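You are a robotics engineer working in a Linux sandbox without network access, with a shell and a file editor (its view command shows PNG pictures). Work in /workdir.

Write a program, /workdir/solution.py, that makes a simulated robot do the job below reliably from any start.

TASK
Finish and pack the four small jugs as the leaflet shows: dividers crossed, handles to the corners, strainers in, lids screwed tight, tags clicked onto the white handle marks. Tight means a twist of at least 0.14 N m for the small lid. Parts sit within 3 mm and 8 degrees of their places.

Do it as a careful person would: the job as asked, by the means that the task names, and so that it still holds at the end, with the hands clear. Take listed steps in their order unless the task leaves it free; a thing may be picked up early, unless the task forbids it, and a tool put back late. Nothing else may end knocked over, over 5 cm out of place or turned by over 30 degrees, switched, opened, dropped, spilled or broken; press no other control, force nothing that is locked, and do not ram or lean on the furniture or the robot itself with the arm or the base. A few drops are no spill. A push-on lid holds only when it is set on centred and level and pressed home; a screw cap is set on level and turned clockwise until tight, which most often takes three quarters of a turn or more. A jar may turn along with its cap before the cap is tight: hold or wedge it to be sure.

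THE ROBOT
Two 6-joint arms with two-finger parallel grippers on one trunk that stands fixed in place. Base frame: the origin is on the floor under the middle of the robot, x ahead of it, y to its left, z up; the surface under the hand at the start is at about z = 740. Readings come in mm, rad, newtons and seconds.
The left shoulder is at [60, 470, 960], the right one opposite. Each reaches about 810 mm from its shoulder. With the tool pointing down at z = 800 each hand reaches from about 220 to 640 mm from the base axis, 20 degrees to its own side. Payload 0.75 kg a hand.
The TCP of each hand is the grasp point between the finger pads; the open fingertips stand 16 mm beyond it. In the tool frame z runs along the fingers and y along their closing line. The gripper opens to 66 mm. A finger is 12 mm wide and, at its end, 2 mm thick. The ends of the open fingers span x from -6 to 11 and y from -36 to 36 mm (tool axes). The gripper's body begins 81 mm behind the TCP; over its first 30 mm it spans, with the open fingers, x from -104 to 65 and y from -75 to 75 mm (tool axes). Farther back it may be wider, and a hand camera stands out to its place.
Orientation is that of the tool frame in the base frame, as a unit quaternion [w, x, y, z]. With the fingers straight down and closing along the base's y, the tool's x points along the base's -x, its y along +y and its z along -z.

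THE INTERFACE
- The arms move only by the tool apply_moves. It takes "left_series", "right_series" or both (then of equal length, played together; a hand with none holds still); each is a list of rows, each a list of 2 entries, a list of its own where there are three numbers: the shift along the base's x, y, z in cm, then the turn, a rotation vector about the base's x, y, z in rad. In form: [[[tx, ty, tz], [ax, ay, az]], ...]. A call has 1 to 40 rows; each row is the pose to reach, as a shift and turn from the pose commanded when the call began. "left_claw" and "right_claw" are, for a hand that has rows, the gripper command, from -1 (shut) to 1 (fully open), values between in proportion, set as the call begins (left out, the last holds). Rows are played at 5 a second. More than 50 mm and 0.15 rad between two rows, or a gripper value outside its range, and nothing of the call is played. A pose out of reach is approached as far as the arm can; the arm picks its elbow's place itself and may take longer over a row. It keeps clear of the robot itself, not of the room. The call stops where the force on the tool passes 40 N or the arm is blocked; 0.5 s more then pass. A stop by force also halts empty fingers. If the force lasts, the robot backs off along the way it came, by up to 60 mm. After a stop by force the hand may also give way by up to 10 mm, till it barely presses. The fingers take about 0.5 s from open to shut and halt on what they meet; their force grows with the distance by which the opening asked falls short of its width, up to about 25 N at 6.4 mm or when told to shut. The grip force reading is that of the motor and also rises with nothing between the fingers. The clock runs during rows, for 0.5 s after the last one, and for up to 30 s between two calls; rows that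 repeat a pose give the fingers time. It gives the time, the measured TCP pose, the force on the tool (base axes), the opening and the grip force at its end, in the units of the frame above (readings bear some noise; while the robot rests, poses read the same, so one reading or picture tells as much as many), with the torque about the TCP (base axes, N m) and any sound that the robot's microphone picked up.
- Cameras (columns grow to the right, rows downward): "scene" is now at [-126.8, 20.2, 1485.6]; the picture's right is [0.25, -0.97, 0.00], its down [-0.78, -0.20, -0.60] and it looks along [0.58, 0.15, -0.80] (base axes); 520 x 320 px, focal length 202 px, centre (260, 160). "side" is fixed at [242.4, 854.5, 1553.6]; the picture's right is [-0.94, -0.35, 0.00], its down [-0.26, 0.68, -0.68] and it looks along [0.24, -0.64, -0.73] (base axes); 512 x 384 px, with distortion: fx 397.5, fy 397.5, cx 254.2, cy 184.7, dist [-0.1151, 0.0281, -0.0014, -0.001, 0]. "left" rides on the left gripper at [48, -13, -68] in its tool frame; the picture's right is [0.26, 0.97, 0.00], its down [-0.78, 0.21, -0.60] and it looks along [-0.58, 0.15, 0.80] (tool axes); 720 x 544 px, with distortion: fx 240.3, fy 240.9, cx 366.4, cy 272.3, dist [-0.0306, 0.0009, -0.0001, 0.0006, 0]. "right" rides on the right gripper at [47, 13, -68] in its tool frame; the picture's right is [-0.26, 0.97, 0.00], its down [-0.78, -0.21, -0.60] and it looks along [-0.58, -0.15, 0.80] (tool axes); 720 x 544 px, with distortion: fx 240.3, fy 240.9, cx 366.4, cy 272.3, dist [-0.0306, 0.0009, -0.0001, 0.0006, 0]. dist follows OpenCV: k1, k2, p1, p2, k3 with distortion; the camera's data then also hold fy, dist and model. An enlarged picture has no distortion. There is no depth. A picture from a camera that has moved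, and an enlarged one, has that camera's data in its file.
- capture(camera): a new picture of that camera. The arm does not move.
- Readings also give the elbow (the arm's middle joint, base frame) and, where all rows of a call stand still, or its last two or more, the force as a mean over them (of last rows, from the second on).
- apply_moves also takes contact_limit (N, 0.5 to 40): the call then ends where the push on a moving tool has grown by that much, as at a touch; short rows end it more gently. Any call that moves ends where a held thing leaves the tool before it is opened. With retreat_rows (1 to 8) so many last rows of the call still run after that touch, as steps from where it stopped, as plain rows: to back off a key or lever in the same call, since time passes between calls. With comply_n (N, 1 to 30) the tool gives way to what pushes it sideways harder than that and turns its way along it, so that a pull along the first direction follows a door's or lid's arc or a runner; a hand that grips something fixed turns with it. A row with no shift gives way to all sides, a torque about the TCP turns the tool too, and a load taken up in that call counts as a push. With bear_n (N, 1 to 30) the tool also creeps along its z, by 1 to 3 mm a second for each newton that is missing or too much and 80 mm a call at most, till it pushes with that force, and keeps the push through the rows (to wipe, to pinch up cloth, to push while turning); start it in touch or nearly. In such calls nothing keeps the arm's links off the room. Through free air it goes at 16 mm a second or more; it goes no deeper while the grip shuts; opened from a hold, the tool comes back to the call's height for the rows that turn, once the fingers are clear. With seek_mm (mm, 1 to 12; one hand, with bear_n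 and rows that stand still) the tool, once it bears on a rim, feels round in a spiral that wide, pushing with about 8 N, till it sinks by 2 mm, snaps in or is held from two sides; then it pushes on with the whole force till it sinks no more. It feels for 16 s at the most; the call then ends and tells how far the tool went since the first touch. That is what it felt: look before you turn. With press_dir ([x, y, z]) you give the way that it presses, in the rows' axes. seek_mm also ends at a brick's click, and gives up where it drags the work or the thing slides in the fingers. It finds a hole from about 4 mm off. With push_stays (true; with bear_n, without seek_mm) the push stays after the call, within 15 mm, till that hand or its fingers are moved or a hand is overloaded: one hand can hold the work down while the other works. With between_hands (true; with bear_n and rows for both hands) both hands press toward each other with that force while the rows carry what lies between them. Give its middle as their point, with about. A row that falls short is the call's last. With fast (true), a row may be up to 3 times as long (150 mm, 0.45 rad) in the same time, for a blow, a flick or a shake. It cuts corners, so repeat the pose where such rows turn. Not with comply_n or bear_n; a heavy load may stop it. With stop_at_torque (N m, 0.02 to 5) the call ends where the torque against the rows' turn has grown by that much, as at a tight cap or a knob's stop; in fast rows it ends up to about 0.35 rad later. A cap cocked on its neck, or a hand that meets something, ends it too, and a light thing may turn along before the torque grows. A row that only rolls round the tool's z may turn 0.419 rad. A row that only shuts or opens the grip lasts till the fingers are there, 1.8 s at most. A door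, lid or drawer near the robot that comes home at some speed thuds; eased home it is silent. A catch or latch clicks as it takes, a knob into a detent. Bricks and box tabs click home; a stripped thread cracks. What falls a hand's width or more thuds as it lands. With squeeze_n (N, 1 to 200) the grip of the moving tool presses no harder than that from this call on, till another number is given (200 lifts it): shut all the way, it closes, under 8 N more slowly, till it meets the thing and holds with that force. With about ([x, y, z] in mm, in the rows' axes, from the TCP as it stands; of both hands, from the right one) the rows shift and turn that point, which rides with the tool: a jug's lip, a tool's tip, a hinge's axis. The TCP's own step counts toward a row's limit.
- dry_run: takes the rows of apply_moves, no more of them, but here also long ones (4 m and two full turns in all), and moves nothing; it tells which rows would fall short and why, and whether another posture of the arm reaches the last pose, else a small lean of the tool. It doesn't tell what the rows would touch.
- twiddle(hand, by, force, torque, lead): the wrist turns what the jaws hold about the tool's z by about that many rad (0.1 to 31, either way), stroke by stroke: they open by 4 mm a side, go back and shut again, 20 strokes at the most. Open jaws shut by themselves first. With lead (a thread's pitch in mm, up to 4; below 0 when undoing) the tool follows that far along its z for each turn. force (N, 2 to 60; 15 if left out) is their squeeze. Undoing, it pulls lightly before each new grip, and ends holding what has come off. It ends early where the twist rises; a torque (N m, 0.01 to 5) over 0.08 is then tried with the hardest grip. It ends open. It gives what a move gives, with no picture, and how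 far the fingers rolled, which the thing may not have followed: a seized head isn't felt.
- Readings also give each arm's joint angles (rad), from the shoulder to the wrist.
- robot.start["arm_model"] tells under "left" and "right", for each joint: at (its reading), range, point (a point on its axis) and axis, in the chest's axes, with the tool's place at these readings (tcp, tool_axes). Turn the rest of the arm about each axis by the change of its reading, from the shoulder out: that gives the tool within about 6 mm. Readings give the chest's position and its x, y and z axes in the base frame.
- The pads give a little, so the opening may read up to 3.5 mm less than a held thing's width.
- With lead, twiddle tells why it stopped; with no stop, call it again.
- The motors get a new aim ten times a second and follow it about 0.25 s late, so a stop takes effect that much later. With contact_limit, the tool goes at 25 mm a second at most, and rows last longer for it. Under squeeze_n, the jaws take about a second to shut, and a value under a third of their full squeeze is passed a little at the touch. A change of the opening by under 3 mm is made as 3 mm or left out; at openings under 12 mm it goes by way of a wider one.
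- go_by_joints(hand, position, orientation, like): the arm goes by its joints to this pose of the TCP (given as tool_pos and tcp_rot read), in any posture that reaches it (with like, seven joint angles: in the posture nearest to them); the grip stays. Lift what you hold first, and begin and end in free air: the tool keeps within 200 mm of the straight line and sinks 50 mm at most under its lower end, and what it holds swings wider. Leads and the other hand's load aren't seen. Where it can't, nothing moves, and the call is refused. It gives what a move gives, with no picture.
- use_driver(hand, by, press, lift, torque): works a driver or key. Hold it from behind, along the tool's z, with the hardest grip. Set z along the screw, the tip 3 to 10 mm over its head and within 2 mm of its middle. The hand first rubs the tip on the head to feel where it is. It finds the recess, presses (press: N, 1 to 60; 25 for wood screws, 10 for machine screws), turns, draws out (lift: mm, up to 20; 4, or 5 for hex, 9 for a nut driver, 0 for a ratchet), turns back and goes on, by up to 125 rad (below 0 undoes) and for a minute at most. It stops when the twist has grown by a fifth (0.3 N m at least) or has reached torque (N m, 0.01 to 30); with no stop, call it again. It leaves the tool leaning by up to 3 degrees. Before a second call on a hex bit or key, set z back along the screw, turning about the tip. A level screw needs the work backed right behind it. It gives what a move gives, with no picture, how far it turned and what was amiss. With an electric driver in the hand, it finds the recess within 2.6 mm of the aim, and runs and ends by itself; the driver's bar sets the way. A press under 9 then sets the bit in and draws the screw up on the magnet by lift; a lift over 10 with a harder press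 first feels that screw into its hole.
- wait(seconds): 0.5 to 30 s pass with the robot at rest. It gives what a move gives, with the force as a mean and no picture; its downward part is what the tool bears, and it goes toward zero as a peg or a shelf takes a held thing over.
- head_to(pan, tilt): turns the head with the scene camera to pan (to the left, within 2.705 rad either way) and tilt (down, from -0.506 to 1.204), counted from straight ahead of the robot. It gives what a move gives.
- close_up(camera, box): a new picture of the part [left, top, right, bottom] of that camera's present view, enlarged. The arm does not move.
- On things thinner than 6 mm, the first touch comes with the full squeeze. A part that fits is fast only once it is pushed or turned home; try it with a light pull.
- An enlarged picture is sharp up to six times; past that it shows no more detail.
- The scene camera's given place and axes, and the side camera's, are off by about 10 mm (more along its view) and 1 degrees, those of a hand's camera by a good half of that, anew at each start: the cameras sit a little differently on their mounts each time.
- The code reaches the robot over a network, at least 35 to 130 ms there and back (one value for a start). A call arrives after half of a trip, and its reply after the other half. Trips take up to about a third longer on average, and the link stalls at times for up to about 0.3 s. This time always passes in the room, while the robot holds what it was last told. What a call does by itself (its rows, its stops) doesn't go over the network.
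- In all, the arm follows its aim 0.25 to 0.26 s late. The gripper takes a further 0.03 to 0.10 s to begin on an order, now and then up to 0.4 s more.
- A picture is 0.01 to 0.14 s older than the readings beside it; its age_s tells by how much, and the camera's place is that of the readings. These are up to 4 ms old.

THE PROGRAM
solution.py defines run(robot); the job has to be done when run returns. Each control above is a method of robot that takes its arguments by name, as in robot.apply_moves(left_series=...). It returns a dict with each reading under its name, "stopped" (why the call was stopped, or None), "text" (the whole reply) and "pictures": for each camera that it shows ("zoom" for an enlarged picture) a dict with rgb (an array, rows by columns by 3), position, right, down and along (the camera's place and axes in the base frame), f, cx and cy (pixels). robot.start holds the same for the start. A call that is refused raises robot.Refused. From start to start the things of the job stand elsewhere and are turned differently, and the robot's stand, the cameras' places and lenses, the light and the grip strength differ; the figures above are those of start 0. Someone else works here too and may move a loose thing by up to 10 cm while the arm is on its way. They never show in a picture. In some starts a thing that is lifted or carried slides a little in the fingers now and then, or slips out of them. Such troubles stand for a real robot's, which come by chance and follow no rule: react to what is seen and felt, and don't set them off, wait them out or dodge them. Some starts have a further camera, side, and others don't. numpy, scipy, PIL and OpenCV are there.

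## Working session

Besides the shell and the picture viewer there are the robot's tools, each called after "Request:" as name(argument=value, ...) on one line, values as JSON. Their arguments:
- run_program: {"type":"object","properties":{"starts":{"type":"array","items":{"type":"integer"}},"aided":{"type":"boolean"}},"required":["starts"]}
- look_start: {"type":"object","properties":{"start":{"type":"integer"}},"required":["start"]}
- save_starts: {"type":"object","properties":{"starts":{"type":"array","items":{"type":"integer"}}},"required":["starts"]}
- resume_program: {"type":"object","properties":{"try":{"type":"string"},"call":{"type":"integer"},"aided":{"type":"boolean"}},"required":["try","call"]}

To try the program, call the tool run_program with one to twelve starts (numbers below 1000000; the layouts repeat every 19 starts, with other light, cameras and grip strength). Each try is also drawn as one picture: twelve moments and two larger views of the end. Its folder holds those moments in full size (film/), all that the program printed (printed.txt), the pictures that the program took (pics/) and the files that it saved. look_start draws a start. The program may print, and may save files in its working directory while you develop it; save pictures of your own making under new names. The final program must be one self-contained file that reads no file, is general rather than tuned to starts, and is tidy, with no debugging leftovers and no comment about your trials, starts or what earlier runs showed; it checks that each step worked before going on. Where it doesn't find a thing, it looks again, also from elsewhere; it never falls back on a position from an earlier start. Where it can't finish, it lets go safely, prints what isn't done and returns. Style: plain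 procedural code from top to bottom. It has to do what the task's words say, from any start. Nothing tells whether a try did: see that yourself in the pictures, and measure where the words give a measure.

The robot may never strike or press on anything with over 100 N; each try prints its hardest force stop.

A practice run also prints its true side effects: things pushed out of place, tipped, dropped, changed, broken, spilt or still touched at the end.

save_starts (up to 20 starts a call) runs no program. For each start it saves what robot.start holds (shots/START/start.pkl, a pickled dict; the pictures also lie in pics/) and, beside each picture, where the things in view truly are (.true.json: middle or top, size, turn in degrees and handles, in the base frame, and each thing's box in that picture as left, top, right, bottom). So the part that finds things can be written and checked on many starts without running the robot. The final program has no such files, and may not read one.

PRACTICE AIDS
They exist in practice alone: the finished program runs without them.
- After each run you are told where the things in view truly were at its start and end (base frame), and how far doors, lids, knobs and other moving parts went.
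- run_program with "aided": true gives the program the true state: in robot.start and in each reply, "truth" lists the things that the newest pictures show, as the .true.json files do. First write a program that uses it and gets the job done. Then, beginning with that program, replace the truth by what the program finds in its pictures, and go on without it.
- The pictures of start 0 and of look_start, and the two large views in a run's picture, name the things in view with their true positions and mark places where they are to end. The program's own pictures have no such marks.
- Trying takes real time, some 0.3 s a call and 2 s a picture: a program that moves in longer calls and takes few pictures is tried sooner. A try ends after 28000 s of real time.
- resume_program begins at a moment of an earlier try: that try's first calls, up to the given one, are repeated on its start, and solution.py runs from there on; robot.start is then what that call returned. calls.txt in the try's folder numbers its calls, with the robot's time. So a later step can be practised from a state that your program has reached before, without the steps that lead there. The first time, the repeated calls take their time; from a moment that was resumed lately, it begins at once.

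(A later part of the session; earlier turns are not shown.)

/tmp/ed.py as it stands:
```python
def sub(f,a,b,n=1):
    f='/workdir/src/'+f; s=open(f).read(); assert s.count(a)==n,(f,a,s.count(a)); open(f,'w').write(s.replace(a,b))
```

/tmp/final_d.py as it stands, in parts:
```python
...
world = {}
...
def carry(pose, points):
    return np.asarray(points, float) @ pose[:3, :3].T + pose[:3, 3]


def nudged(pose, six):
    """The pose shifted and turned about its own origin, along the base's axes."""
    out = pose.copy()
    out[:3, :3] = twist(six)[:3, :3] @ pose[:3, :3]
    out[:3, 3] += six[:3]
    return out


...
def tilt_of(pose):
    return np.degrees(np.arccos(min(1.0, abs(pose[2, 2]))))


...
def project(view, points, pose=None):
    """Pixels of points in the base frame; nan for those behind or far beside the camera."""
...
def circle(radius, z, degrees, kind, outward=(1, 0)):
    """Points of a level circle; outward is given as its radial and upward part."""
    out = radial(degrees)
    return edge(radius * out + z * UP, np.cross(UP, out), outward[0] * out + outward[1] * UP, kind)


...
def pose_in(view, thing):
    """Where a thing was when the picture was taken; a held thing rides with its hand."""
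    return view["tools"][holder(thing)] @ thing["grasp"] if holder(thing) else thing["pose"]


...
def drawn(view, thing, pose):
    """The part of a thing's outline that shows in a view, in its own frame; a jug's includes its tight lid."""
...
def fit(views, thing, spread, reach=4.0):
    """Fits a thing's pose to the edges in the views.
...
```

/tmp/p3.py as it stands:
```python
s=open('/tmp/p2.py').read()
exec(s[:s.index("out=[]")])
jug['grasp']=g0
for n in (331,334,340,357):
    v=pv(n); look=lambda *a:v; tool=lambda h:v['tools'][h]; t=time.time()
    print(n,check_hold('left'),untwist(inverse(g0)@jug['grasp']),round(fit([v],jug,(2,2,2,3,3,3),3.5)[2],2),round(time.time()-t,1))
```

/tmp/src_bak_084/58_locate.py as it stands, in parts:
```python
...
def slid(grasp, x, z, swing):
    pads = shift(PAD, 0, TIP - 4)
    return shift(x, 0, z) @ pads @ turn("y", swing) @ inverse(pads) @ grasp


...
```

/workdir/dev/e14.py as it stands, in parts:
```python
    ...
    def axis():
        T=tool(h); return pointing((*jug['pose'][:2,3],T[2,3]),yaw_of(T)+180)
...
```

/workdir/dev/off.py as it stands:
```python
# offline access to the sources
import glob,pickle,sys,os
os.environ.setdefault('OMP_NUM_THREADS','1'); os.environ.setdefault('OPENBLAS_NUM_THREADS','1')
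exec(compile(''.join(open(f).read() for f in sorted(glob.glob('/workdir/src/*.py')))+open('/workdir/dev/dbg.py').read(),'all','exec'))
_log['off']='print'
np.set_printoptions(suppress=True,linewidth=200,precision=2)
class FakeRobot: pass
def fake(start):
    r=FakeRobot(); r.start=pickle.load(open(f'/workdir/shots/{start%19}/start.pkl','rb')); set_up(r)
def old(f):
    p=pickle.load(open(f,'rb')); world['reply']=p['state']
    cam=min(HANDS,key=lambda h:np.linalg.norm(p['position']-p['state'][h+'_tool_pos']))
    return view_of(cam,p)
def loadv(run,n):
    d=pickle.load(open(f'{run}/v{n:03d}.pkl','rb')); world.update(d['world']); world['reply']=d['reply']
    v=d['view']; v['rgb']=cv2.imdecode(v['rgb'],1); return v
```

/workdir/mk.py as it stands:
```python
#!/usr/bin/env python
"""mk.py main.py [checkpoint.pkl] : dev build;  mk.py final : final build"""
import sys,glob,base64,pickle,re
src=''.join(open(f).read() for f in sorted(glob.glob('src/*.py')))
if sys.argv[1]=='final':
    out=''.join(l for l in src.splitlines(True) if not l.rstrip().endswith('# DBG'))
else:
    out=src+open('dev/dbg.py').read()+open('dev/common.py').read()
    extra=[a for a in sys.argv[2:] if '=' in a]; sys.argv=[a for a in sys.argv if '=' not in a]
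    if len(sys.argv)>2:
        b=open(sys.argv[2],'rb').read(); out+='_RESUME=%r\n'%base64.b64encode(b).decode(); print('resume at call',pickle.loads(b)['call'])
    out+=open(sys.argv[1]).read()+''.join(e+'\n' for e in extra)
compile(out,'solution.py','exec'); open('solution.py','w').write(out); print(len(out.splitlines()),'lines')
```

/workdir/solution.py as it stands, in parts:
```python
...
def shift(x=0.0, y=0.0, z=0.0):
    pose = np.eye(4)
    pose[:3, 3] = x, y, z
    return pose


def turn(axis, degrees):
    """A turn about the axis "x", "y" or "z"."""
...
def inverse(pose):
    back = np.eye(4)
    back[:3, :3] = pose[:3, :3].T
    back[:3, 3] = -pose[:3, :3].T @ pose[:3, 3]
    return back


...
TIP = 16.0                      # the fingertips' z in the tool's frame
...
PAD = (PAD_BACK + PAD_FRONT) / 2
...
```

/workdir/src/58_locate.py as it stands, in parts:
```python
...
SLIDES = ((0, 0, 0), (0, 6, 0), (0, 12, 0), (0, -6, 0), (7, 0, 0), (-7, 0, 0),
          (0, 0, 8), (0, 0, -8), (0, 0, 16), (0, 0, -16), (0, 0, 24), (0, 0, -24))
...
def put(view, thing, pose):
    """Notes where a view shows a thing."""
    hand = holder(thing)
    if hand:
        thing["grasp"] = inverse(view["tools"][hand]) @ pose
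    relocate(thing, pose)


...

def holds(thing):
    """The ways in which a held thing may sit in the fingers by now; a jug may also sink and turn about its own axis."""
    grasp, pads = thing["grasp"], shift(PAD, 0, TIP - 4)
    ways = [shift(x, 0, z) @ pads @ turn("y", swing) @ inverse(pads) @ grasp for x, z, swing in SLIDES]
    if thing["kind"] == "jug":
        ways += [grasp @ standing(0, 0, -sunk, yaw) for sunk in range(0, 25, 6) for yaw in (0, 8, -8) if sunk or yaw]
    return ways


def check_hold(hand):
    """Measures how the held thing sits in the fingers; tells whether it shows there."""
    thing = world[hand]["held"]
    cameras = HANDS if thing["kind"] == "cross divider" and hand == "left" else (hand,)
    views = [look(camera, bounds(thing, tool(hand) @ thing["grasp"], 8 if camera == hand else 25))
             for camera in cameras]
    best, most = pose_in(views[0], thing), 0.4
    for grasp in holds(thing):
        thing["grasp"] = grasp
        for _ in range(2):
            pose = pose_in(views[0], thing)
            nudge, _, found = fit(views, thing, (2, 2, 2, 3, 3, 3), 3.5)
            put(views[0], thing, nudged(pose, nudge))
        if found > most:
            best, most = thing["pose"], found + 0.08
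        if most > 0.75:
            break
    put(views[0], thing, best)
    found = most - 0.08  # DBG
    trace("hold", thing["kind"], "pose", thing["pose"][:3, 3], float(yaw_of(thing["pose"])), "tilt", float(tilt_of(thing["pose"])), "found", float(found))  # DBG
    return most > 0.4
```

```bash
cd /workdir; cat > /tmp/e3.py <<'EOF'
exec(open('/tmp/ed.py').read())
sub('58_locate.py','''def holds(thing):
    """The ways in which a held thing may sit in the fingers by now; a jug may also sink and turn about its own axis."""
    grasp, pads = thing["grasp"], shift(PAD, 0, TIP - 4)
    ways = [shift(x, 0, z) @ pads @ turn("y", swing) @ inverse(pads) @ grasp for x, z, swing in SLIDES]
''','''def slid(grasp, x, z, swing):
    pads = shift(PAD, 0, TIP - 4)
    return shift(x, 0, z) @ pads @ turn("y", swing) @ inverse(pads) @ grasp


def possible_holds(thing):
    """The ways in which a held thing may sit in the fingers by now; a jug may also sink and turn about its own axis."""
    grasp = thing["grasp"]
    ways = [slid(grasp, *slide) for slide in SLIDES]
''')
sub('58_locate.py','for grasp in holds(thing):','for grasp in possible_holds(thing):')
EOF
python /tmp/e3.py; python /tmp/p3.py | tail -4; python mk.py final; python dev/lint.py; cp solution.py /tmp/final_e.py; python mk.py dev/full.py runs/084_start113/cp_s08.pkl '_LAST=9' '_FORCE=[put_below,put_back]'; tail -5 solution.py
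```

```text
331 True [ -2.59  -2.3  -19.76  -0.8   -0.2    1.67] 0.78 2.9
334 True [ -2.23  -1.21 -20.12  -0.56  -0.86   4.93] 0.73 0.3
340 True [ -2.21  -1.19 -20.1   -0.55  -0.87   4.91] 0.75 0.3
357 True [ -1.98  -1.16 -19.98  -0.53  -0.97   4.96] 0.86 0.2
2414 lines
unused top set()
unused local rail_outline {'eye'}
unused local fetch {'grasp'}
resume at call 308
2573 lines
    leave(); trace('END','real %d'%(_time.time()-_log['t0']),'cpu %d'%_time.process_time(),'MB %d'%(__import__('resource').getrusage(0).ru_maxrss/1024))
import os as _os
_FIRST,_LAST,_SKIP=13,99,(); _FORCE=[]
_LAST=9
_FORCE=[put_below,put_back]
```

Request:
resume_program(try="084_start113", call=308)

```text
start 113: the program ran to its end; ended at 583 s after 88 calls; force stops 0; side effects: none; picture: runs/085_start113/film.png
truly, at the start (base frame, mm): display carton middle [500.0, 217.0, 790.0], turned -90.0 degrees; card divider middle [529.0, -49.0, 785.0], turned -88.0 degrees; card divider middle [600.0, -90.0, 785.0], turned -90.0 degrees; small jug middle [342.0, 422.0, 826.0], turned -10.0 degrees; tea strainer middle [334.0, 133.0, 767.0], turned -91.0 degrees; small jug middle [370.0, 574.0, 826.0], turned 1.0 degrees; tea strainer middle [410.0, -40.0, 767.0], turned -94.0 degrees; small jug middle [604.0, 430.0, 826.0], turned -11.0 degrees; tea strainer middle [407.0, -146.0, 767.0], turned -85.0 degrees; small jug middle [658.0, 567.0, 826.0], turned -10.0 degrees; tea strainer middle [408.0, -240.0, 767.0], turned -88.0 degrees; small lid middle [311.0, 36.0, 756.0], turned 38.0 degrees; clip tag middle [460.0, -14.0, 780.0], turned -90.0 degrees; small lid middle [311.0, -52.0, 756.0], turned 32.0 degrees; clip tag middle [460.0, -68.0, 780.0], turned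 -90.0 degrees; small lid middle [312.0, -141.0, 756.0], turned 43.0 degrees
truly, at the end (base frame, mm): display carton middle [484.0, 247.0, 790.0], turned -90.0 degrees; card divider middle [484.0, 246.0, 789.0], turned -91.0 degrees; card divider middle [485.0, 247.0, 789.0], turned 0.0 degrees; small jug middle [554.0, 315.0, 830.0], turned -134.0 degrees; tea strainer middle [334.0, 133.0, 767.0], turned -91.0 degrees; small jug middle [553.0, 179.0, 830.0], turned 135.0 degrees; tea strainer middle [410.0, -40.0, 767.0], turned -94.0 degrees; small jug middle [416.0, 180.0, 830.0], turned 45.0 degrees; tea strainer middle [407.0, -146.0, 767.0], turned -85.0 degrees; small jug middle [415.0, 315.0, 830.0], turned -45.0 degrees; tea strainer middle [408.0, -240.0, 767.0], turned -88.0 degrees; small lid middle [311.0, 36.0, 756.0], turned 38.0 degrees; clip tag middle [460.0, -14.0, 780.0], turned -90.0 degrees; small lid middle [311.0, -52.0, 756.0], turned 32.0 degrees; clip tag middle [460.0, -68.0, 780.0], turned -90.0 degrees; small lid middle [312.0, -141.0, 756.0], turned 43.0 degrees
Trouble: a jug does not go down into its cell
done 575
```

```bash
cd /workdir; cp /tmp/final_e.py solution.py; grep -n "TROUBLE\|PICK\|hold jug\|STEP\|route\|OFF\|LEFT" runs/085_start113/log.txt | cut -c1-170; n=$(grep -n TROUBLE runs/085_start113/log.txt | head -1 | cut -d: -f1); sed -n "$((n-22)),$((n+2))p" runs/085_start113/log.txt | grep -v " play " | cut -c1-200
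```

```text
1:465.7 STEP 8 jug 4 real 121 cpu 0 MB 96
2:465.7 PICK left jug 2.35 [ -4.39   0.   157.2 ] lean 16.00 yaw -0.00
3:465.7 route left 23 0 0 0.00 [30, 30]
32:482.5 hold jug pose [672.16 573.35 765.15] -8.78 tilt 0.34 found 0.88
33:482.5 route left 2 0 0 0.00 [25, 30]
38:484.0 hold jug pose [668.09 573.43 770.03] -9.21 tilt 1.26 found 0.90
51:493.2 PICK left jug 2.40 [  1.5    0.   159.35] lean 24.00 yaw 180.00
52:493.2 route left 33 0 0 0.00 [25, 30]
84:513.4 hold jug pose [671.89 574.29 764.6 ] -9.16 tilt 0.29 found 0.78
95:522.1 PICK left jug 2.40 [  1.5    0.   159.35] lean 24.00 yaw 180.00
96:522.1 route left 2 0 0 0.00 [30, 30]
125:534.7 hold jug pose [671.81 575.4  768.19] -8.40 tilt 0.06 found 0.78
126:534.7 route left 29 60 100 0.00 [28, 27]
181:541.8 hold jug pose [429.84 306.22 832.97] -41.44 tilt 1.15 found 0.41
192:549.8 TROUBLE a jug does not go down into its cell
195:554.7 route left 2 0 0 0.00 [22, 27]
250:556.0 hold jug pose [443.12 303.29 864.63] -46.53 tilt 5.75 found 0.66
271:567.6 hold jug pose [430.51 304.09 765.38] -44.24 tilt 0.27 found 0.81
281:571.2 LEFT [-0.68 -0.32  4.66  0.17  0.1  -0.19]
292:575.7 OFF jug [-0.51 -0.63  0.18] -0.12
295:578.1 route left 11 0 0 0.00 [30, 30]
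541.8 fit jug [93] [ 2.67  1.4  -0.26  0.48 -1.49  1.03] sd [1.17 0.72 0.23 0.26 0.41 0.2 ] found 80/210
541.8 fit jug [93] [ 1.81  2.57 -5.2   0.45 -0.07  0.55] sd [0.88 0.85 0.25 0.33 0.33 0.38] found 60/209
541.8 fit jug [93] [ 2.4   1.6  -0.34  0.55 -1.31 -1.07] sd [0.76 0.67 0.25 0.25 0.28 0.37] found 59/212
541.8 fit jug [93] [ 0.74  1.16 -5.94  0.22  0.72  0.27] sd [0.67 1.12 0.29 0.38 0.23 0.31] found 59/207
541.8 fit jug [93] [ 2.27  0.64 -0.4   0.27 -0.86  0.07] sd [0.85 1.11 0.26 0.39 0.32 0.37] found 58/209
541.8 fit jug [93] [ 3.7   1.12 -0.01 -0.02 -1.11  3.73] sd [0.67 0.83 0.24 0.29 0.24 0.18] found 79/208
541.8 fit jug [93] [ 2.7   2.04  0.1   0.78 -0.94 -0.19] sd [0.82 0.69 0.22 0.25 0.29 0.18] found 87/210
541.8 fit jug [93] [ 2.61  1.7   0.2   0.11 -0.68 -0.3 ] sd [0.87 0.86 0.27 0.31 0.32 0.47] found 55/210
541.8 fit jug [93] [ 3.09  1.27  0.13  0.47 -1.17 -0.37] sd [1.02 0.76 0.24 0.28 0.35 0.42] found 64/211
541.8 fit jug [93] [ 2.92  0.83  0.27 -0.14 -0.58  3.2 ] sd [1.08 1.21 0.31 0.41 0.37 0.5 ] found 55/208
541.8 fit jug [93] [ 2.    0.44 -0.03  0.22 -0.64 -0.12] sd [0.63 1.13 0.27 0.38 0.21 0.56] found 67/207
541.8 hold jug pose [429.84 306.22 832.97] -41.44 tilt 1.15 found 0.41
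541.8 view 94 left
541.8 fit carton [94] [-0.37  0.94  0.21  0.01 -0.02  0.12] sd [0.21 0.19 0.28 0.13 0.12 0.06] found 109/111
541.8 match carton [480.63 252.95 741.36] 0.68 0.02 by [-0.37  0.94  0.21  0.01 -0.02  0.12] found 0.98 0.98
545.9 servo miss [-0.99  0.98 -0.46  0.07  0.34  0.04] asked [ 0.81  0.66 -3.67 -1.44  4.5   2.95] got [ 0.67  0.49 -3.5  -1.41  4.14  2.93] way [ 1.  1. -1. -1.  1.  1.]
547.3 servo miss [-2.81  0.19 -3.52  0.05  0.24  0.12] asked [ 0.23  0.86  2.05 -0.64 -2.27  1.26] got [ 0.34  0.96  1.29 -0.63 -1.82  1.39] way [ 1.  1.  1. -1. -1.  1.]
549.0 servo miss [-9.61  2.13 -9.9   0.59  1.72  0.2 ] asked [-0.11  0.45  2.57 -0.39 -2.73  0.59] got [ 0.12 -0.2   1.8  -0.65 -3.01  1.21] way [-1.  1.  1. -1. -1.  1.]
549.8 TROUBLE a jug does not go down into its cell
```

```bash
cd /workdir; sed -n 126,160p runs/085_start113/log.txt | grep "fit jug\|view" | awk 'NR%2==1' | cut -c1-80,115-160 | head -14; sed -n 192,272p runs/085_start113/log.txt | grep "view\|hold\|servo" | cut -c1-120; cat > /tmp/p4.py <<'EOF'
exec(open('/workdir/dev/off.py').read())
trace=lambda *a:None
out=[]
for n in map(int,sys.argv[1:]):
    v=loadv('runs/085_start113',n); jug=world['left']['held']
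    im=v['rgb'][...,::-1].copy() 
    if jug:
        pose=pose_in(v,jug); print(n,pose[:3,3],jug['grasp'][:3,3])
        for p in project(v,carry(pose,drawn(v,jug,pose)[:,:3])): cv2.circle(im,(int(p[0]),int(p[1])),1,(0,255,0),-1)
    out.append(cv2.resize(im,(540,408)))
while len(out)%3: out.append(0*out[0])
cv2.imwrite('/tmp/m.png',np.vstack([np.hstack(out[i:i+3]) for i in range(0,len(out),3)]))
EOF
python /tmp/p4.py 92 93 94 95 96 97
```

```text
541.8 view 93 left
541.8 fit jug [93] [ 1.13 -0.1  -1.01  0.69  0.04 -0.97] sd [0.72 1.13 0.27 0.37
541.8 fit jug [93] [ 0.17 -1.09  0.22 -0.36 -0.05  0.5 ] sd [0.99 1.18 0.33 0.39
541.8 fit jug [93] [-0.18  0.25  2.21  0.05 -0.4   0.06] sd [0.64 1.07 0.37 0.37
541.8 fit jug [93] [ 1.26  0.39  0.17  0.25 -0.31  0.59] sd [0.73 1.32 0.31 0.39
541.8 fit jug [93] [-0.34  0.93  2.07  0.12  0.09  2.03] sd [0.86 1.4  0.27 0.46
541.8 fit jug [93] [ 0.49  0.5   0.01  0.17 -0.16 -0.03] sd [0.98 0.85 0.24 0.28
541.8 fit jug [93] [-0.11 -0.14  0.03 -0.05  0.06 -0.14] sd [0.62 1.23 0.36 0.38
541.8 fit jug [93] [ 0.09 -0.12 -0.7   0.08 -0.01 -0.49] sd [0.89 0.96 0.38 0.37
541.8 fit jug [93] [-0.01  0.01 -0.07  0.02  0.02 -0.03] sd [0.81 1.06 0.33 0.35
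541.8 fit jug [93] [ 0.22  0.28 -0.32  0.16 -0.1  -0.14] sd [0.43 1.47 0.36 0.5 
541.8 fit jug [93] [-0.23 -0.19 -0.25  0.49 -0.69  1.99] sd [1.27 1.35 0.29 0.48
541.8 fit jug [93] [ 1.01 -0.8  -0.01 -0.31 -0.33  0.01] sd [1.26 1.34 0.72 0.49
541.8 fit jug [93] [ 1.    1.35 -0.63  0.85 -0.34 -1.85] sd [0.56 0.75 0.25 0.3 
556.0 view 95 left
556.0 hold jug pose [443.12 303.29 864.63] -46.53 tilt 5.75 found 0.66
556.0 view 96 left
559.7 servo miss [ 3.23 -0.82  2.42 -0.06 -0.16  0.19] asked [ 0.52  3.58 -2.38 -0.57  3.31 -2.4 ] got [ 0.5   3.26 -1.5
561.1 servo miss [-3.19  1.05 -2.9  -0.02  0.17  0.03] asked [ 0.08  1.24  1.56 -0.37 -2.41  0.42] got [ 0.    1.58  0.6
562.5 servo miss [ 1.59 -0.16  1.38 -0.06 -0.02  0.25] asked [ 0.08  0.18  2.88 -0.47 -2.78  0.96] got [ 0.01  0.03  3.3
563.9 servo miss [ 0.08  0.5  -0.98 -0.04 -0.13 -0.01] asked [ 0.07  0.99  1.95 -0.47 -2.9   0.79] got [-0.01  1.11  1.5
565.2 servo miss [-0.9   1.4   0.91  0.37  0.1   0.09] asked [ 0.08  0.76  2.28 -0.58 -3.01  1.18] got [ 0.26  0.85  2.4
566.6 servo miss [-0.25 -0.69 -1.57  0.09 -0.09 -0.52] asked [-0.18  1.05  1.84 -0.11 -2.66  0.58] got [-0.    0.93  1.6
567.6 servo miss [-1.45 -0.25  0.59  0.06  0.26  0.34] asked [-0.17  0.47  0.69 -0.22 -1.07  0.78] got [-0.04  0.51  0.7
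567.6 view 97 left
567.6 hold jug pose [430.51 304.09 765.38] -44.24 tilt 0.27 found 0.81
567.6 view 98 left
92 [670.99 575.65 768.28] [ 66.47   0.1  143.31]
93 [423.87 303.16 856.88] [ 65.73  -0.02 143.73]
94 [430.15 306.11 833.29] [ 73.26   6.74 166.42]
95 [427.15 301.91 863.66] [ 73.26   6.74 166.42]
96 [442.52 303.4  864.12] [ 63.84  19.53 168.79]
97 [430.54 304.17 765.25] [ 63.84  19.53 168.79]
```

View /tmp/m.png

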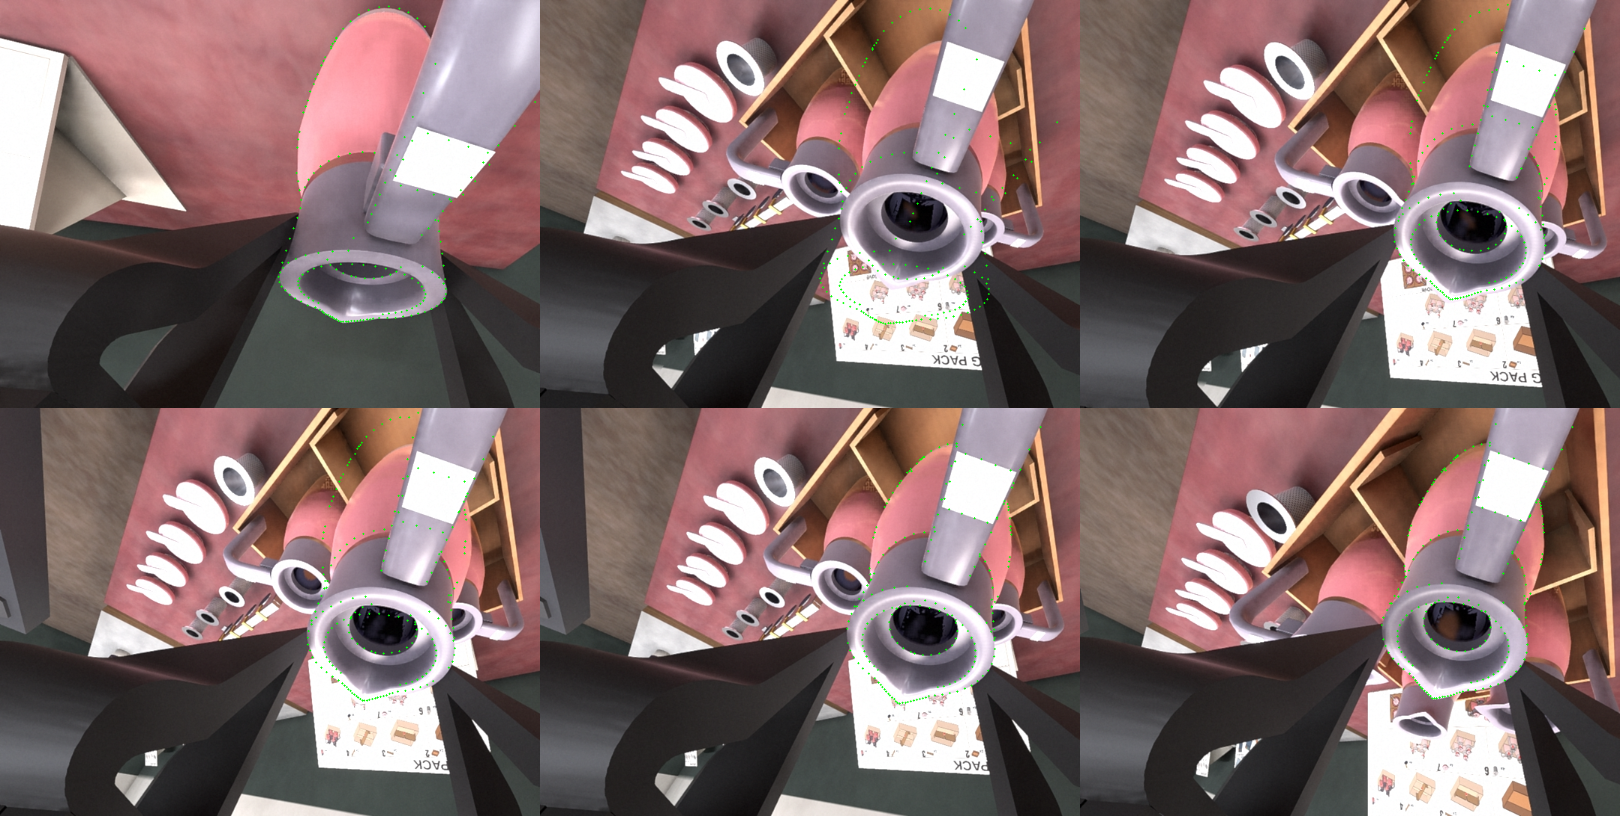

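```bash
cd /workdir; cat > /tmp/e4.py <<'EOF'
exec(open('/tmp/ed.py').read())
sub('58_locate.py','''    for grasp in possible_holds(thing):
        thing["grasp"] = grasp
        for _ in range(2):
            pose = pose_in(views[0], thing)
            nudge, _, found = fit(views, thing, (2, 2, 2, 3, 3, 3), 3.5)
            put(views[0], thing, nudged(pose, nudge))
        if found > most:
            best, most = thing["pose"], found + 0.08
        if most > 0.75:
            break
    put(views[0], thing, best)
''','''    for _ in range(2 if thing["kind"] == "jug" else 1):
        for grasp in possible_holds(thing):
            if most > 0.75:
                break
            thing["grasp"] = grasp
            for _ in range(2):
                pose = pose_in(views[0], thing)
                nudge, _, found = fit(views, thing, (2, 2, 2, 3, 3, 3), 3.5)
                put(views[0], thing, nudged(pose, nudge))
            if found > most:
                best, most = thing["pose"], found + 0.08
        put(views[0], thing, best)
''')
EOF
python /tmp/e4.py; cat > /tmp/p5.py <<'EOF'
exec(open('/workdir/dev/off.py').read())
import time
trace=lambda *a:None
for n in (92,93,97):
    v=loadv('runs/085_start113',n); jug=world['left']['held']; look=lambda *a:v; t=time.time()
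    print(n,check_hold('left'),jug['grasp'][:3,3],round(tilt_of(jug['pose']),1),round(fit([v],jug,(2,2,2,3,3,3),3.5)[2],2),round(time.time()-t,1))
EOF
timeout 60 python /tmp/p5.py; python mk.py final; python dev/lint.py; cp solution.py /tmp/final_f.py; grep -n "_FORCE\|DBG\|trace(" solution.py | head; diff /tmp/final_d.py solution.py | grep -c '^[<>]'; grep -n "def take_jug" -A15 solution.py
```

```text
92 True [ 65.73  -0.02 143.73] 0.1 0.78 0.2
93 True [ 61.06  19.45 169.68] 7.7 0.77 3.2
97 True [ 63.77  19.44 168.68] 0.3 0.82 0.2
2415 lines
unused top set()
unused local rail_outline {'eye'}
unused local fetch {'grasp'}
77
2017:def take_jug(jug):
2018-    """Lifts a loose jug; where it slides far in the fingers, it is set down and taken anew."""
2019-    for last in (False, False, True):
2020-        pick("left", jug, lambda: plan_in_carton(jug))
2021-        mouth = carry(jug["grasp"], (0, 0, RIM))
2022-        lift("left")
2023-        if not check_hold("left"):
2024-            put_below("left")
2025-        elif last or np.linalg.norm(carry(jug["grasp"], (0, 0, RIM)) - mouth) < 10:
2026-            return
2027-        else:
2028-            put_back("left")
2029-    raise Trouble("a jug does not show in the hand")
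2030-
2031-
2032-def insert_jug(cell):
```

Request:
run_program(starts=[121,122,123,124,125,126,127,128])

```text
start 121: the program ran to its end; ended at 1684 s after 1158 calls; force stops 0; side effects: none; picture: runs/086_start121/film.png
truly, at the start (base frame, mm): display carton middle [441.0, 216.0, 790.0], turned -92.0 degrees; card divider middle [533.0, -112.0, 785.0], turned -89.0 degrees; card divider middle [645.0, -121.0, 785.0], turned -91.0 degrees; small jug middle [386.0, 448.0, 826.0], turned 0.0 degrees; tea strainer middle [400.0, 5.0, 767.0], turned -100.0 degrees; small jug middle [361.0, 591.0, 826.0], turned 3.0 degrees; tea strainer middle [397.0, -57.0, 767.0], turned -90.0 degrees; small jug middle [561.0, 418.0, 826.0], turned 5.0 degrees; tea strainer middle [401.0, -146.0, 767.0], turned -81.0 degrees; small jug middle [523.0, 577.0, 826.0], turned 9.0 degrees; tea strainer middle [405.0, -227.0, 767.0], turned -77.0 degrees; small lid middle [311.0, 36.0, 756.0], turned 38.0 degrees; clip tag middle [460.0, -14.0, 780.0], turned -90.0 degrees; small lid middle [311.0, -52.0, 756.0], turned 32.0 degrees; clip tag middle [460.0, -68.0, 780.0], turned -90.0 degrees; small lid middle [312.0, -141.0, 756.0], turned 43.0 degrees
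truly, at the end (base frame, mm): display carton middle [436.0, 221.0, 790.0], turned -92.0 degrees; card divider middle [434.0, 222.0, 789.0], turned -90.0 degrees; card divider middle [435.0, 222.0, 789.0], turned -2.0 degrees; small jug middle [506.0, 287.0, 830.0], turned -135.0 degrees; tea strainer middle [488.0, 166.0, 876.0], turned -29.0 degrees; small jug middle [366.0, 154.0, 830.0], turned 44.0 degrees; tea strainer middle [490.0, 273.0, 876.0], turned -137.0 degrees; small jug middle [370.0, 291.0, 830.0], turned -50.0 degrees; tea strainer middle [381.0, 168.0, 876.0], turned -97.0 degrees; small jug middle [501.0, 151.0, 830.0], turned 133.0 degrees; tea strainer middle [384.0, 275.0, 876.0], turned -95.0 degrees; small lid middle [496.0, 278.0, 920.0], turned -135.0 degrees; clip tag middle [528.0, 309.0, 889.0], turned -136.0 degrees; small lid middle [492.0, 161.0, 920.0], turned 133.0 degrees; clip tag middle [343.0, 132.0, 889.0], turned 43.0 degrees; small lid middle [376.0, 164.0, 920.0], turned 45.0 degrees

start 122: the program ran to its end; ended at 1577 s after 1100 calls; force stops 0; side effects: none; picture: runs/086_start122/film.png
truly, at the start (base frame, mm): display carton middle [460.0, 210.0, 790.0], turned -90.0 degrees; card divider middle [523.0, -109.0, 785.0], turned -89.0 degrees; card divider middle [600.0, -90.0, 785.0], turned -90.0 degrees; small jug middle [354.0, 425.0, 826.0], turned 0.0 degrees; tea strainer middle [398.0, 13.0, 767.0], turned -86.0 degrees; small jug middle [353.0, 601.0, 826.0], turned 32.0 degrees; tea strainer middle [399.0, -70.0, 767.0], turned -83.0 degrees; small jug middle [557.0, 422.0, 826.0], turned 12.0 degrees; tea strainer middle [397.0, -134.0, 767.0], turned -90.0 degrees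; small jug middle [611.0, 566.0, 826.0], turned -22.0 degrees; tea strainer middle [407.0, -213.0, 767.0], turned -82.0 degrees; small lid middle [311.0, 36.0, 756.0], turned 38.0 degrees; clip tag middle [460.0, -14.0, 780.0], turned -90.0 degrees; small lid middle [311.0, -52.0, 756.0], turned 32.0 degrees; clip tag middle [460.0, -68.0, 780.0], turned -90.0 degrees; small lid middle [312.0, -141.0, 756.0], turned 43.0 degrees
truly, at the end (base frame, mm): display carton middle [453.0, 217.0, 790.0], turned -90.0 degrees; card divider middle [454.0, 219.0, 789.0], turned -90.0 degrees; card divider middle [455.0, 219.0, 789.0], turned 0.0 degrees; small jug middle [384.0, 151.0, 830.0], turned 46.0 degrees; tea strainer middle [506.0, 165.0, 876.0], turned -131.0 degrees; small jug middle [522.0, 286.0, 830.0], turned -137.0 degrees; tea strainer middle [507.0, 271.0, 876.0], turned 51.0 degrees; small jug middle [521.0, 150.0, 830.0], turned 134.0 degrees; tea strainer middle [399.0, 165.0, 876.0], turned 46.0 degrees; small jug middle [385.0, 286.0, 830.0], turned -49.0 degrees; tea strainer middle [399.0, 270.0, 876.0], turned -70.0 degrees; small lid middle [512.0, 277.0, 920.0], turned -137.0 degrees; clip tag middle [361.0, 128.0, 889.0], turned 45.0 degrees; small lid middle [512.0, 159.0, 920.0], turned 135.0 degrees; clip tag middle [545.0, 307.0, 889.0], turned -136.0 degrees; small lid middle [393.0, 160.0, 920.0], turned 46.0 degrees
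Trouble: a lid is not screwed home
Trouble: the right arm was stopped: it fell short
Trouble: the right arm was stopped: stopped in row 8 (right hand): the held thing left the tool; the commanded pose is now the measured one
Trouble: the right arm was stopped: it fell short
Trouble: a tag is not to be found
Stopped: four tries have failed. Not done: tag 3, tag 4, last look at jug 1, last look at jug 2, last look at jug 3, last look at jug 4.

start 123: the program ran to its end; ended at 1748 s after 1199 calls; force stops 0; side effects: none; picture: runs/086_start123/film.png
truly, at the start (base frame, mm): display carton middle [459.0, 212.0, 790.0], turned -91.0 degrees; card divider middle [522.0, -109.0, 785.0], turned -88.0 degrees; card divider middle [633.0, -56.0, 785.0], turned -85.0 degrees; small jug middle [349.0, 410.0, 826.0], turned 2.0 degrees; tea strainer middle [398.0, 6.0, 767.0], turned -82.0 degrees; small jug middle [366.0, 543.0, 826.0], turned -18.0 degrees; tea strainer middle [404.0, -70.0, 767.0], turned -84.0 degrees; small jug middle [583.0, 444.0, 826.0], turned 5.0 degrees; tea strainer middle [403.0, -144.0, 767.0], turned -90.0 degrees; small jug middle [620.0, 605.0, 826.0], turned 7.0 degrees; tea strainer middle [410.0, -261.0, 767.0], turned -51.0 degrees; small lid middle [311.0, 36.0, 756.0], turned 38.0 degrees; clip tag middle [460.0, -14.0, 780.0], turned -90.0 degrees; small lid middle [311.0, -52.0, 756.0], turned 32.0 degrees; clip tag middle [460.0, -68.0, 780.0], turned -90.0 degrees; small lid middle [312.0, -141.0, 756.0], turned 43.0 degrees
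truly, at the end (base frame, mm): display carton middle [449.0, 228.0, 790.0], turned -92.0 degrees; card divider middle [449.0, 228.0, 789.0], turned -92.0 degrees; card divider middle [449.0, 228.0, 789.0], turned -2.0 degrees; small jug middle [518.0, 293.0, 830.0], turned -135.0 degrees; tea strainer middle [500.0, 174.0, 876.0], turned -40.0 degrees; small jug middle [515.0, 158.0, 830.0], turned 133.0 degrees; tea strainer middle [503.0, 280.0, 876.0], turned -130.0 degrees; small jug middle [379.0, 162.0, 830.0], turned 44.0 degrees; tea strainer middle [394.0, 176.0, 876.0], turned 42.0 degrees; small jug middle [385.0, 298.0, 830.0], turned -51.0 degrees; tea strainer middle [397.0, 281.0, 876.0], turned 47.0 degrees; small lid middle [509.0, 284.0, 920.0], turned -136.0 degrees; clip tag middle [365.0, 323.0, 889.0], turned -51.0 degrees; small lid middle [506.0, 167.0, 920.0], turned 134.0 degrees; clip tag middle [356.0, 140.0, 889.0], turned 43.0 degrees; small lid middle [389.0, 171.0, 920.0], turned 45.0 degrees

start 124: the program ran to its end; ended at 1651 s after 1093 calls; force stops 0; side effects: none; picture: runs/086_start124/film.png
truly, at the start (base frame, mm): 
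truly, at the end (base frame, mm): display carton middle [459.0, 236.0, 790.0], turned -85.0 degrees; card divider middle [458.0, 237.0, 789.0], turned -85.0 degrees; card divider middle [458.0, 236.0, 789.0], turned 5.0 degrees; small jug middle [398.0, 162.0, 830.0], turned 51.0 degrees; tea strainer middle [516.0, 189.0, 876.0], turned -123.0 degrees; small jug middle [521.0, 310.0, 830.0], turned -131.0 degrees; tea strainer middle [506.0, 295.0, 876.0], turned -168.0 degrees; small jug middle [531.0, 175.0, 830.0], turned 140.0 degrees; tea strainer middle [411.0, 179.0, 876.0], turned -120.0 degrees; small jug middle [386.0, 298.0, 830.0], turned -44.0 degrees; tea strainer middle [401.0, 283.0, 876.0], turned 95.0 degrees; small lid middle [521.0, 184.0, 920.0], turned 139.0 degrees; clip tag middle [541.0, 334.0, 889.0], turned -130.0 degrees; small lid middle [512.0, 300.0, 920.0], turned -131.0 degrees; clip tag middle [378.0, 138.0, 889.0], turned 51.0 degrees; small lid middle [407.0, 172.0, 920.0], turned 51.0 degrees

start 125: the program ran to its end; ended at 1744 s after 1169 calls; force stops 0; side effects: none; picture: runs/086_start125/film.png
truly, at the start (base frame, mm): 
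truly, at the end (base frame, mm): display carton middle [440.0, 255.0, 790.0], turned -90.0 degrees; card divider middle [440.0, 255.0, 789.0], turned -90.0 degrees; card divider middle [440.0, 255.0, 789.0], turned 0.0 degrees; small jug middle [372.0, 187.0, 830.0], turned 45.0 degrees; tea strainer middle [493.0, 202.0, 876.0], turned 168.0 degrees; small jug middle [508.0, 323.0, 830.0], turned -135.0 degrees; tea strainer middle [495.0, 307.0, 876.0], turned -132.0 degrees; small jug middle [373.0, 323.0, 830.0], turned -45.0 degrees; tea strainer middle [387.0, 201.0, 876.0], turned -60.0 degrees; small jug middle [507.0, 188.0, 830.0], turned 134.0 degrees; tea strainer middle [388.0, 309.0, 876.0], turned -31.0 degrees; small lid middle [498.0, 197.0, 920.0], turned 134.0 degrees; clip tag middle [349.0, 164.0, 889.0], turned 44.0 degrees; small lid middle [499.0, 314.0, 920.0], turned -135.0 degrees; clip tag middle [350.0, 346.0, 889.0], turned -44.0 degrees; small lid middle [381.0, 196.0, 920.0], turned 46.0 degrees

start 126: the program ran to its end; ended at 892 s after 587 calls; force stops 0; side effects: none; picture: runs/086_start126/film.png
truly, at the start (base frame, mm): 
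truly, at the end (base frame, mm): display carton middle [460.0, 234.0, 790.0], turned -89.0 degrees; card divider middle [460.0, 235.0, 789.0], turned -89.0 degrees; card divider middle [460.0, 235.0, 789.0], turned 1.0 degrees; small jug middle [525.0, 303.0, 830.0], turned -133.0 degrees; tea strainer middle [516.0, 182.0, 876.0], turned -134.0 degrees; small jug middle [530.0, 167.0, 830.0], turned 137.0 degrees; tea strainer middle [512.0, 289.0, 876.0], turned -161.0 degrees; small jug middle [393.0, 165.0, 830.0], turned 47.0 degrees; tea strainer middle [408.0, 180.0, 876.0], turned -74.0 degrees; small jug middle [391.0, 299.0, 830.0], turned -43.0 degrees; tea strainer middle [405.0, 286.0, 876.0], turned -112.0 degrees; small lid middle [427.0, 193.0, 932.0], turned 140.0 degrees; clip tag middle [460.0, -14.0, 780.0], turned -90.0 degrees; small lid middle [521.0, 176.0, 920.0], turned 136.0 degrees; clip tag middle [460.0, -68.0, 780.0], turned -90.0 degrees; small lid middle [312.0, -141.0, 756.0], turned 43.0 degrees
Trouble: the left arm was stopped: stopped in row 38 (left hand): the held thing left the tool; the commanded pose is now the measured one
Trouble: a lid is not to be found
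Trouble: a lid is not to be found
Trouble: a lid is not to be found
Stopped: four tries have failed. Not done: lid 2, lid 3, lid 4, tag 1, tag 2, tag 3, tag 4, last look at jug 1, last look at jug 2, last look at jug 3, last look at jug 4.

start 127: the program ran to its end; ended at 1703 s after 1150 calls; force stops 0; side effects: none; picture: runs/086_start127/film.png
truly, at the start (base frame, mm): 
truly, at the end (base frame, mm): display carton middle [450.0, 215.0, 790.0], turned -90.0 degrees; card divider middle [451.0, 214.0, 789.0], turned -90.0 degrees; card divider middle [451.0, 214.0, 789.0], turned 0.0 degrees; small jug middle [383.0, 283.0, 830.0], turned -46.0 degrees; small jug middle [519.0, 147.0, 830.0], turned 135.0 degrees; tea strainer middle [504.0, 267.0, 876.0], turned -116.0 degrees; small jug middle [382.0, 146.0, 830.0], turned 46.0 degrees; tea strainer middle [397.0, 161.0, 876.0], turned 33.0 degrees; small jug middle [519.0, 283.0, 830.0], turned -136.0 degrees; tea strainer middle [397.0, 268.0, 876.0], turned -136.0 degrees; small lid middle [510.0, 273.0, 920.0], turned -136.0 degrees; clip tag middle [360.0, 123.0, 889.0], turned 45.0 degrees; small lid middle [510.0, 156.0, 920.0], turned 135.0 degrees; clip tag middle [361.0, 306.0, 889.0], turned -46.0 degrees; small lid middle [391.0, 156.0, 920.0], turned 46.0 degrees; clip tag middle [542.0, 305.0, 889.0], turned -137.0 degrees

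start 128: the program ran to its end; ended at 1649 s after 1162 calls; force stops 0; side effects: none; picture: runs/086_start128/film.png
truly, at the start (base frame, mm): display carton middle [490.0, 212.0, 790.0], turned -90.0 degrees; card divider middle [525.0, -102.0, 785.0], turned -88.0 degrees; card divider middle [611.0, -70.0, 785.0], turned -86.0 degrees; small jug middle [339.0, 416.0, 826.0], turned -10.0 degrees; tea strainer middle [409.0, 23.0, 767.0], turned -84.0 degrees; small jug middle [359.0, 550.0, 826.0], turned -7.0 degrees; tea strainer middle [402.0, -53.0, 767.0], turned -87.0 degrees; small jug middle [526.0, 414.0, 826.0], turned 10.0 degrees; tea strainer middle [396.0, -124.0, 767.0], turned -86.0 degrees; small jug middle [518.0, 598.0, 826.0], turned 6.0 degrees; tea strainer middle [412.0, -211.0, 767.0], turned -94.0 degrees; small lid middle [311.0, 36.0, 756.0], turned 38.0 degrees; clip tag middle [460.0, -14.0, 780.0], turned -90.0 degrees; small lid middle [311.0, -52.0, 756.0], turned 32.0 degrees; clip tag middle [460.0, -68.0, 780.0], turned -90.0 degrees; small lid middle [312.0, -141.0, 756.0], turned 43.0 degrees
truly, at the end (base frame, mm): display carton middle [450.0, 231.0, 790.0], turned -90.0 degrees; card divider middle [450.0, 230.0, 789.0], turned -90.0 degrees; card divider middle [451.0, 230.0, 789.0], turned 1.0 degrees; small jug middle [383.0, 299.0, 830.0], turned -46.0 degrees; tea strainer middle [504.0, 178.0, 876.0], turned -40.0 degrees; small jug middle [518.0, 162.0, 830.0], turned 135.0 degrees; tea strainer middle [505.0, 285.0, 876.0], turned -134.0 degrees; small jug middle [518.0, 299.0, 830.0], turned -133.0 degrees; tea strainer middle [397.0, 176.0, 876.0], turned 48.0 degrees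; small jug middle [383.0, 162.0, 830.0], turned 46.0 degrees; tea strainer middle [398.0, 283.0, 876.0], turned 10.0 degrees; small lid middle [509.0, 290.0, 920.0], turned -133.0 degrees; clip tag middle [361.0, 139.0, 889.0], turned 45.0 degrees; small lid middle [509.0, 172.0, 920.0], turned 135.0 degrees; clip tag middle [361.0, 322.0, 889.0], turned -45.0 degrees; small lid middle [392.0, 171.0, 920.0], turned 46.0 degrees
```

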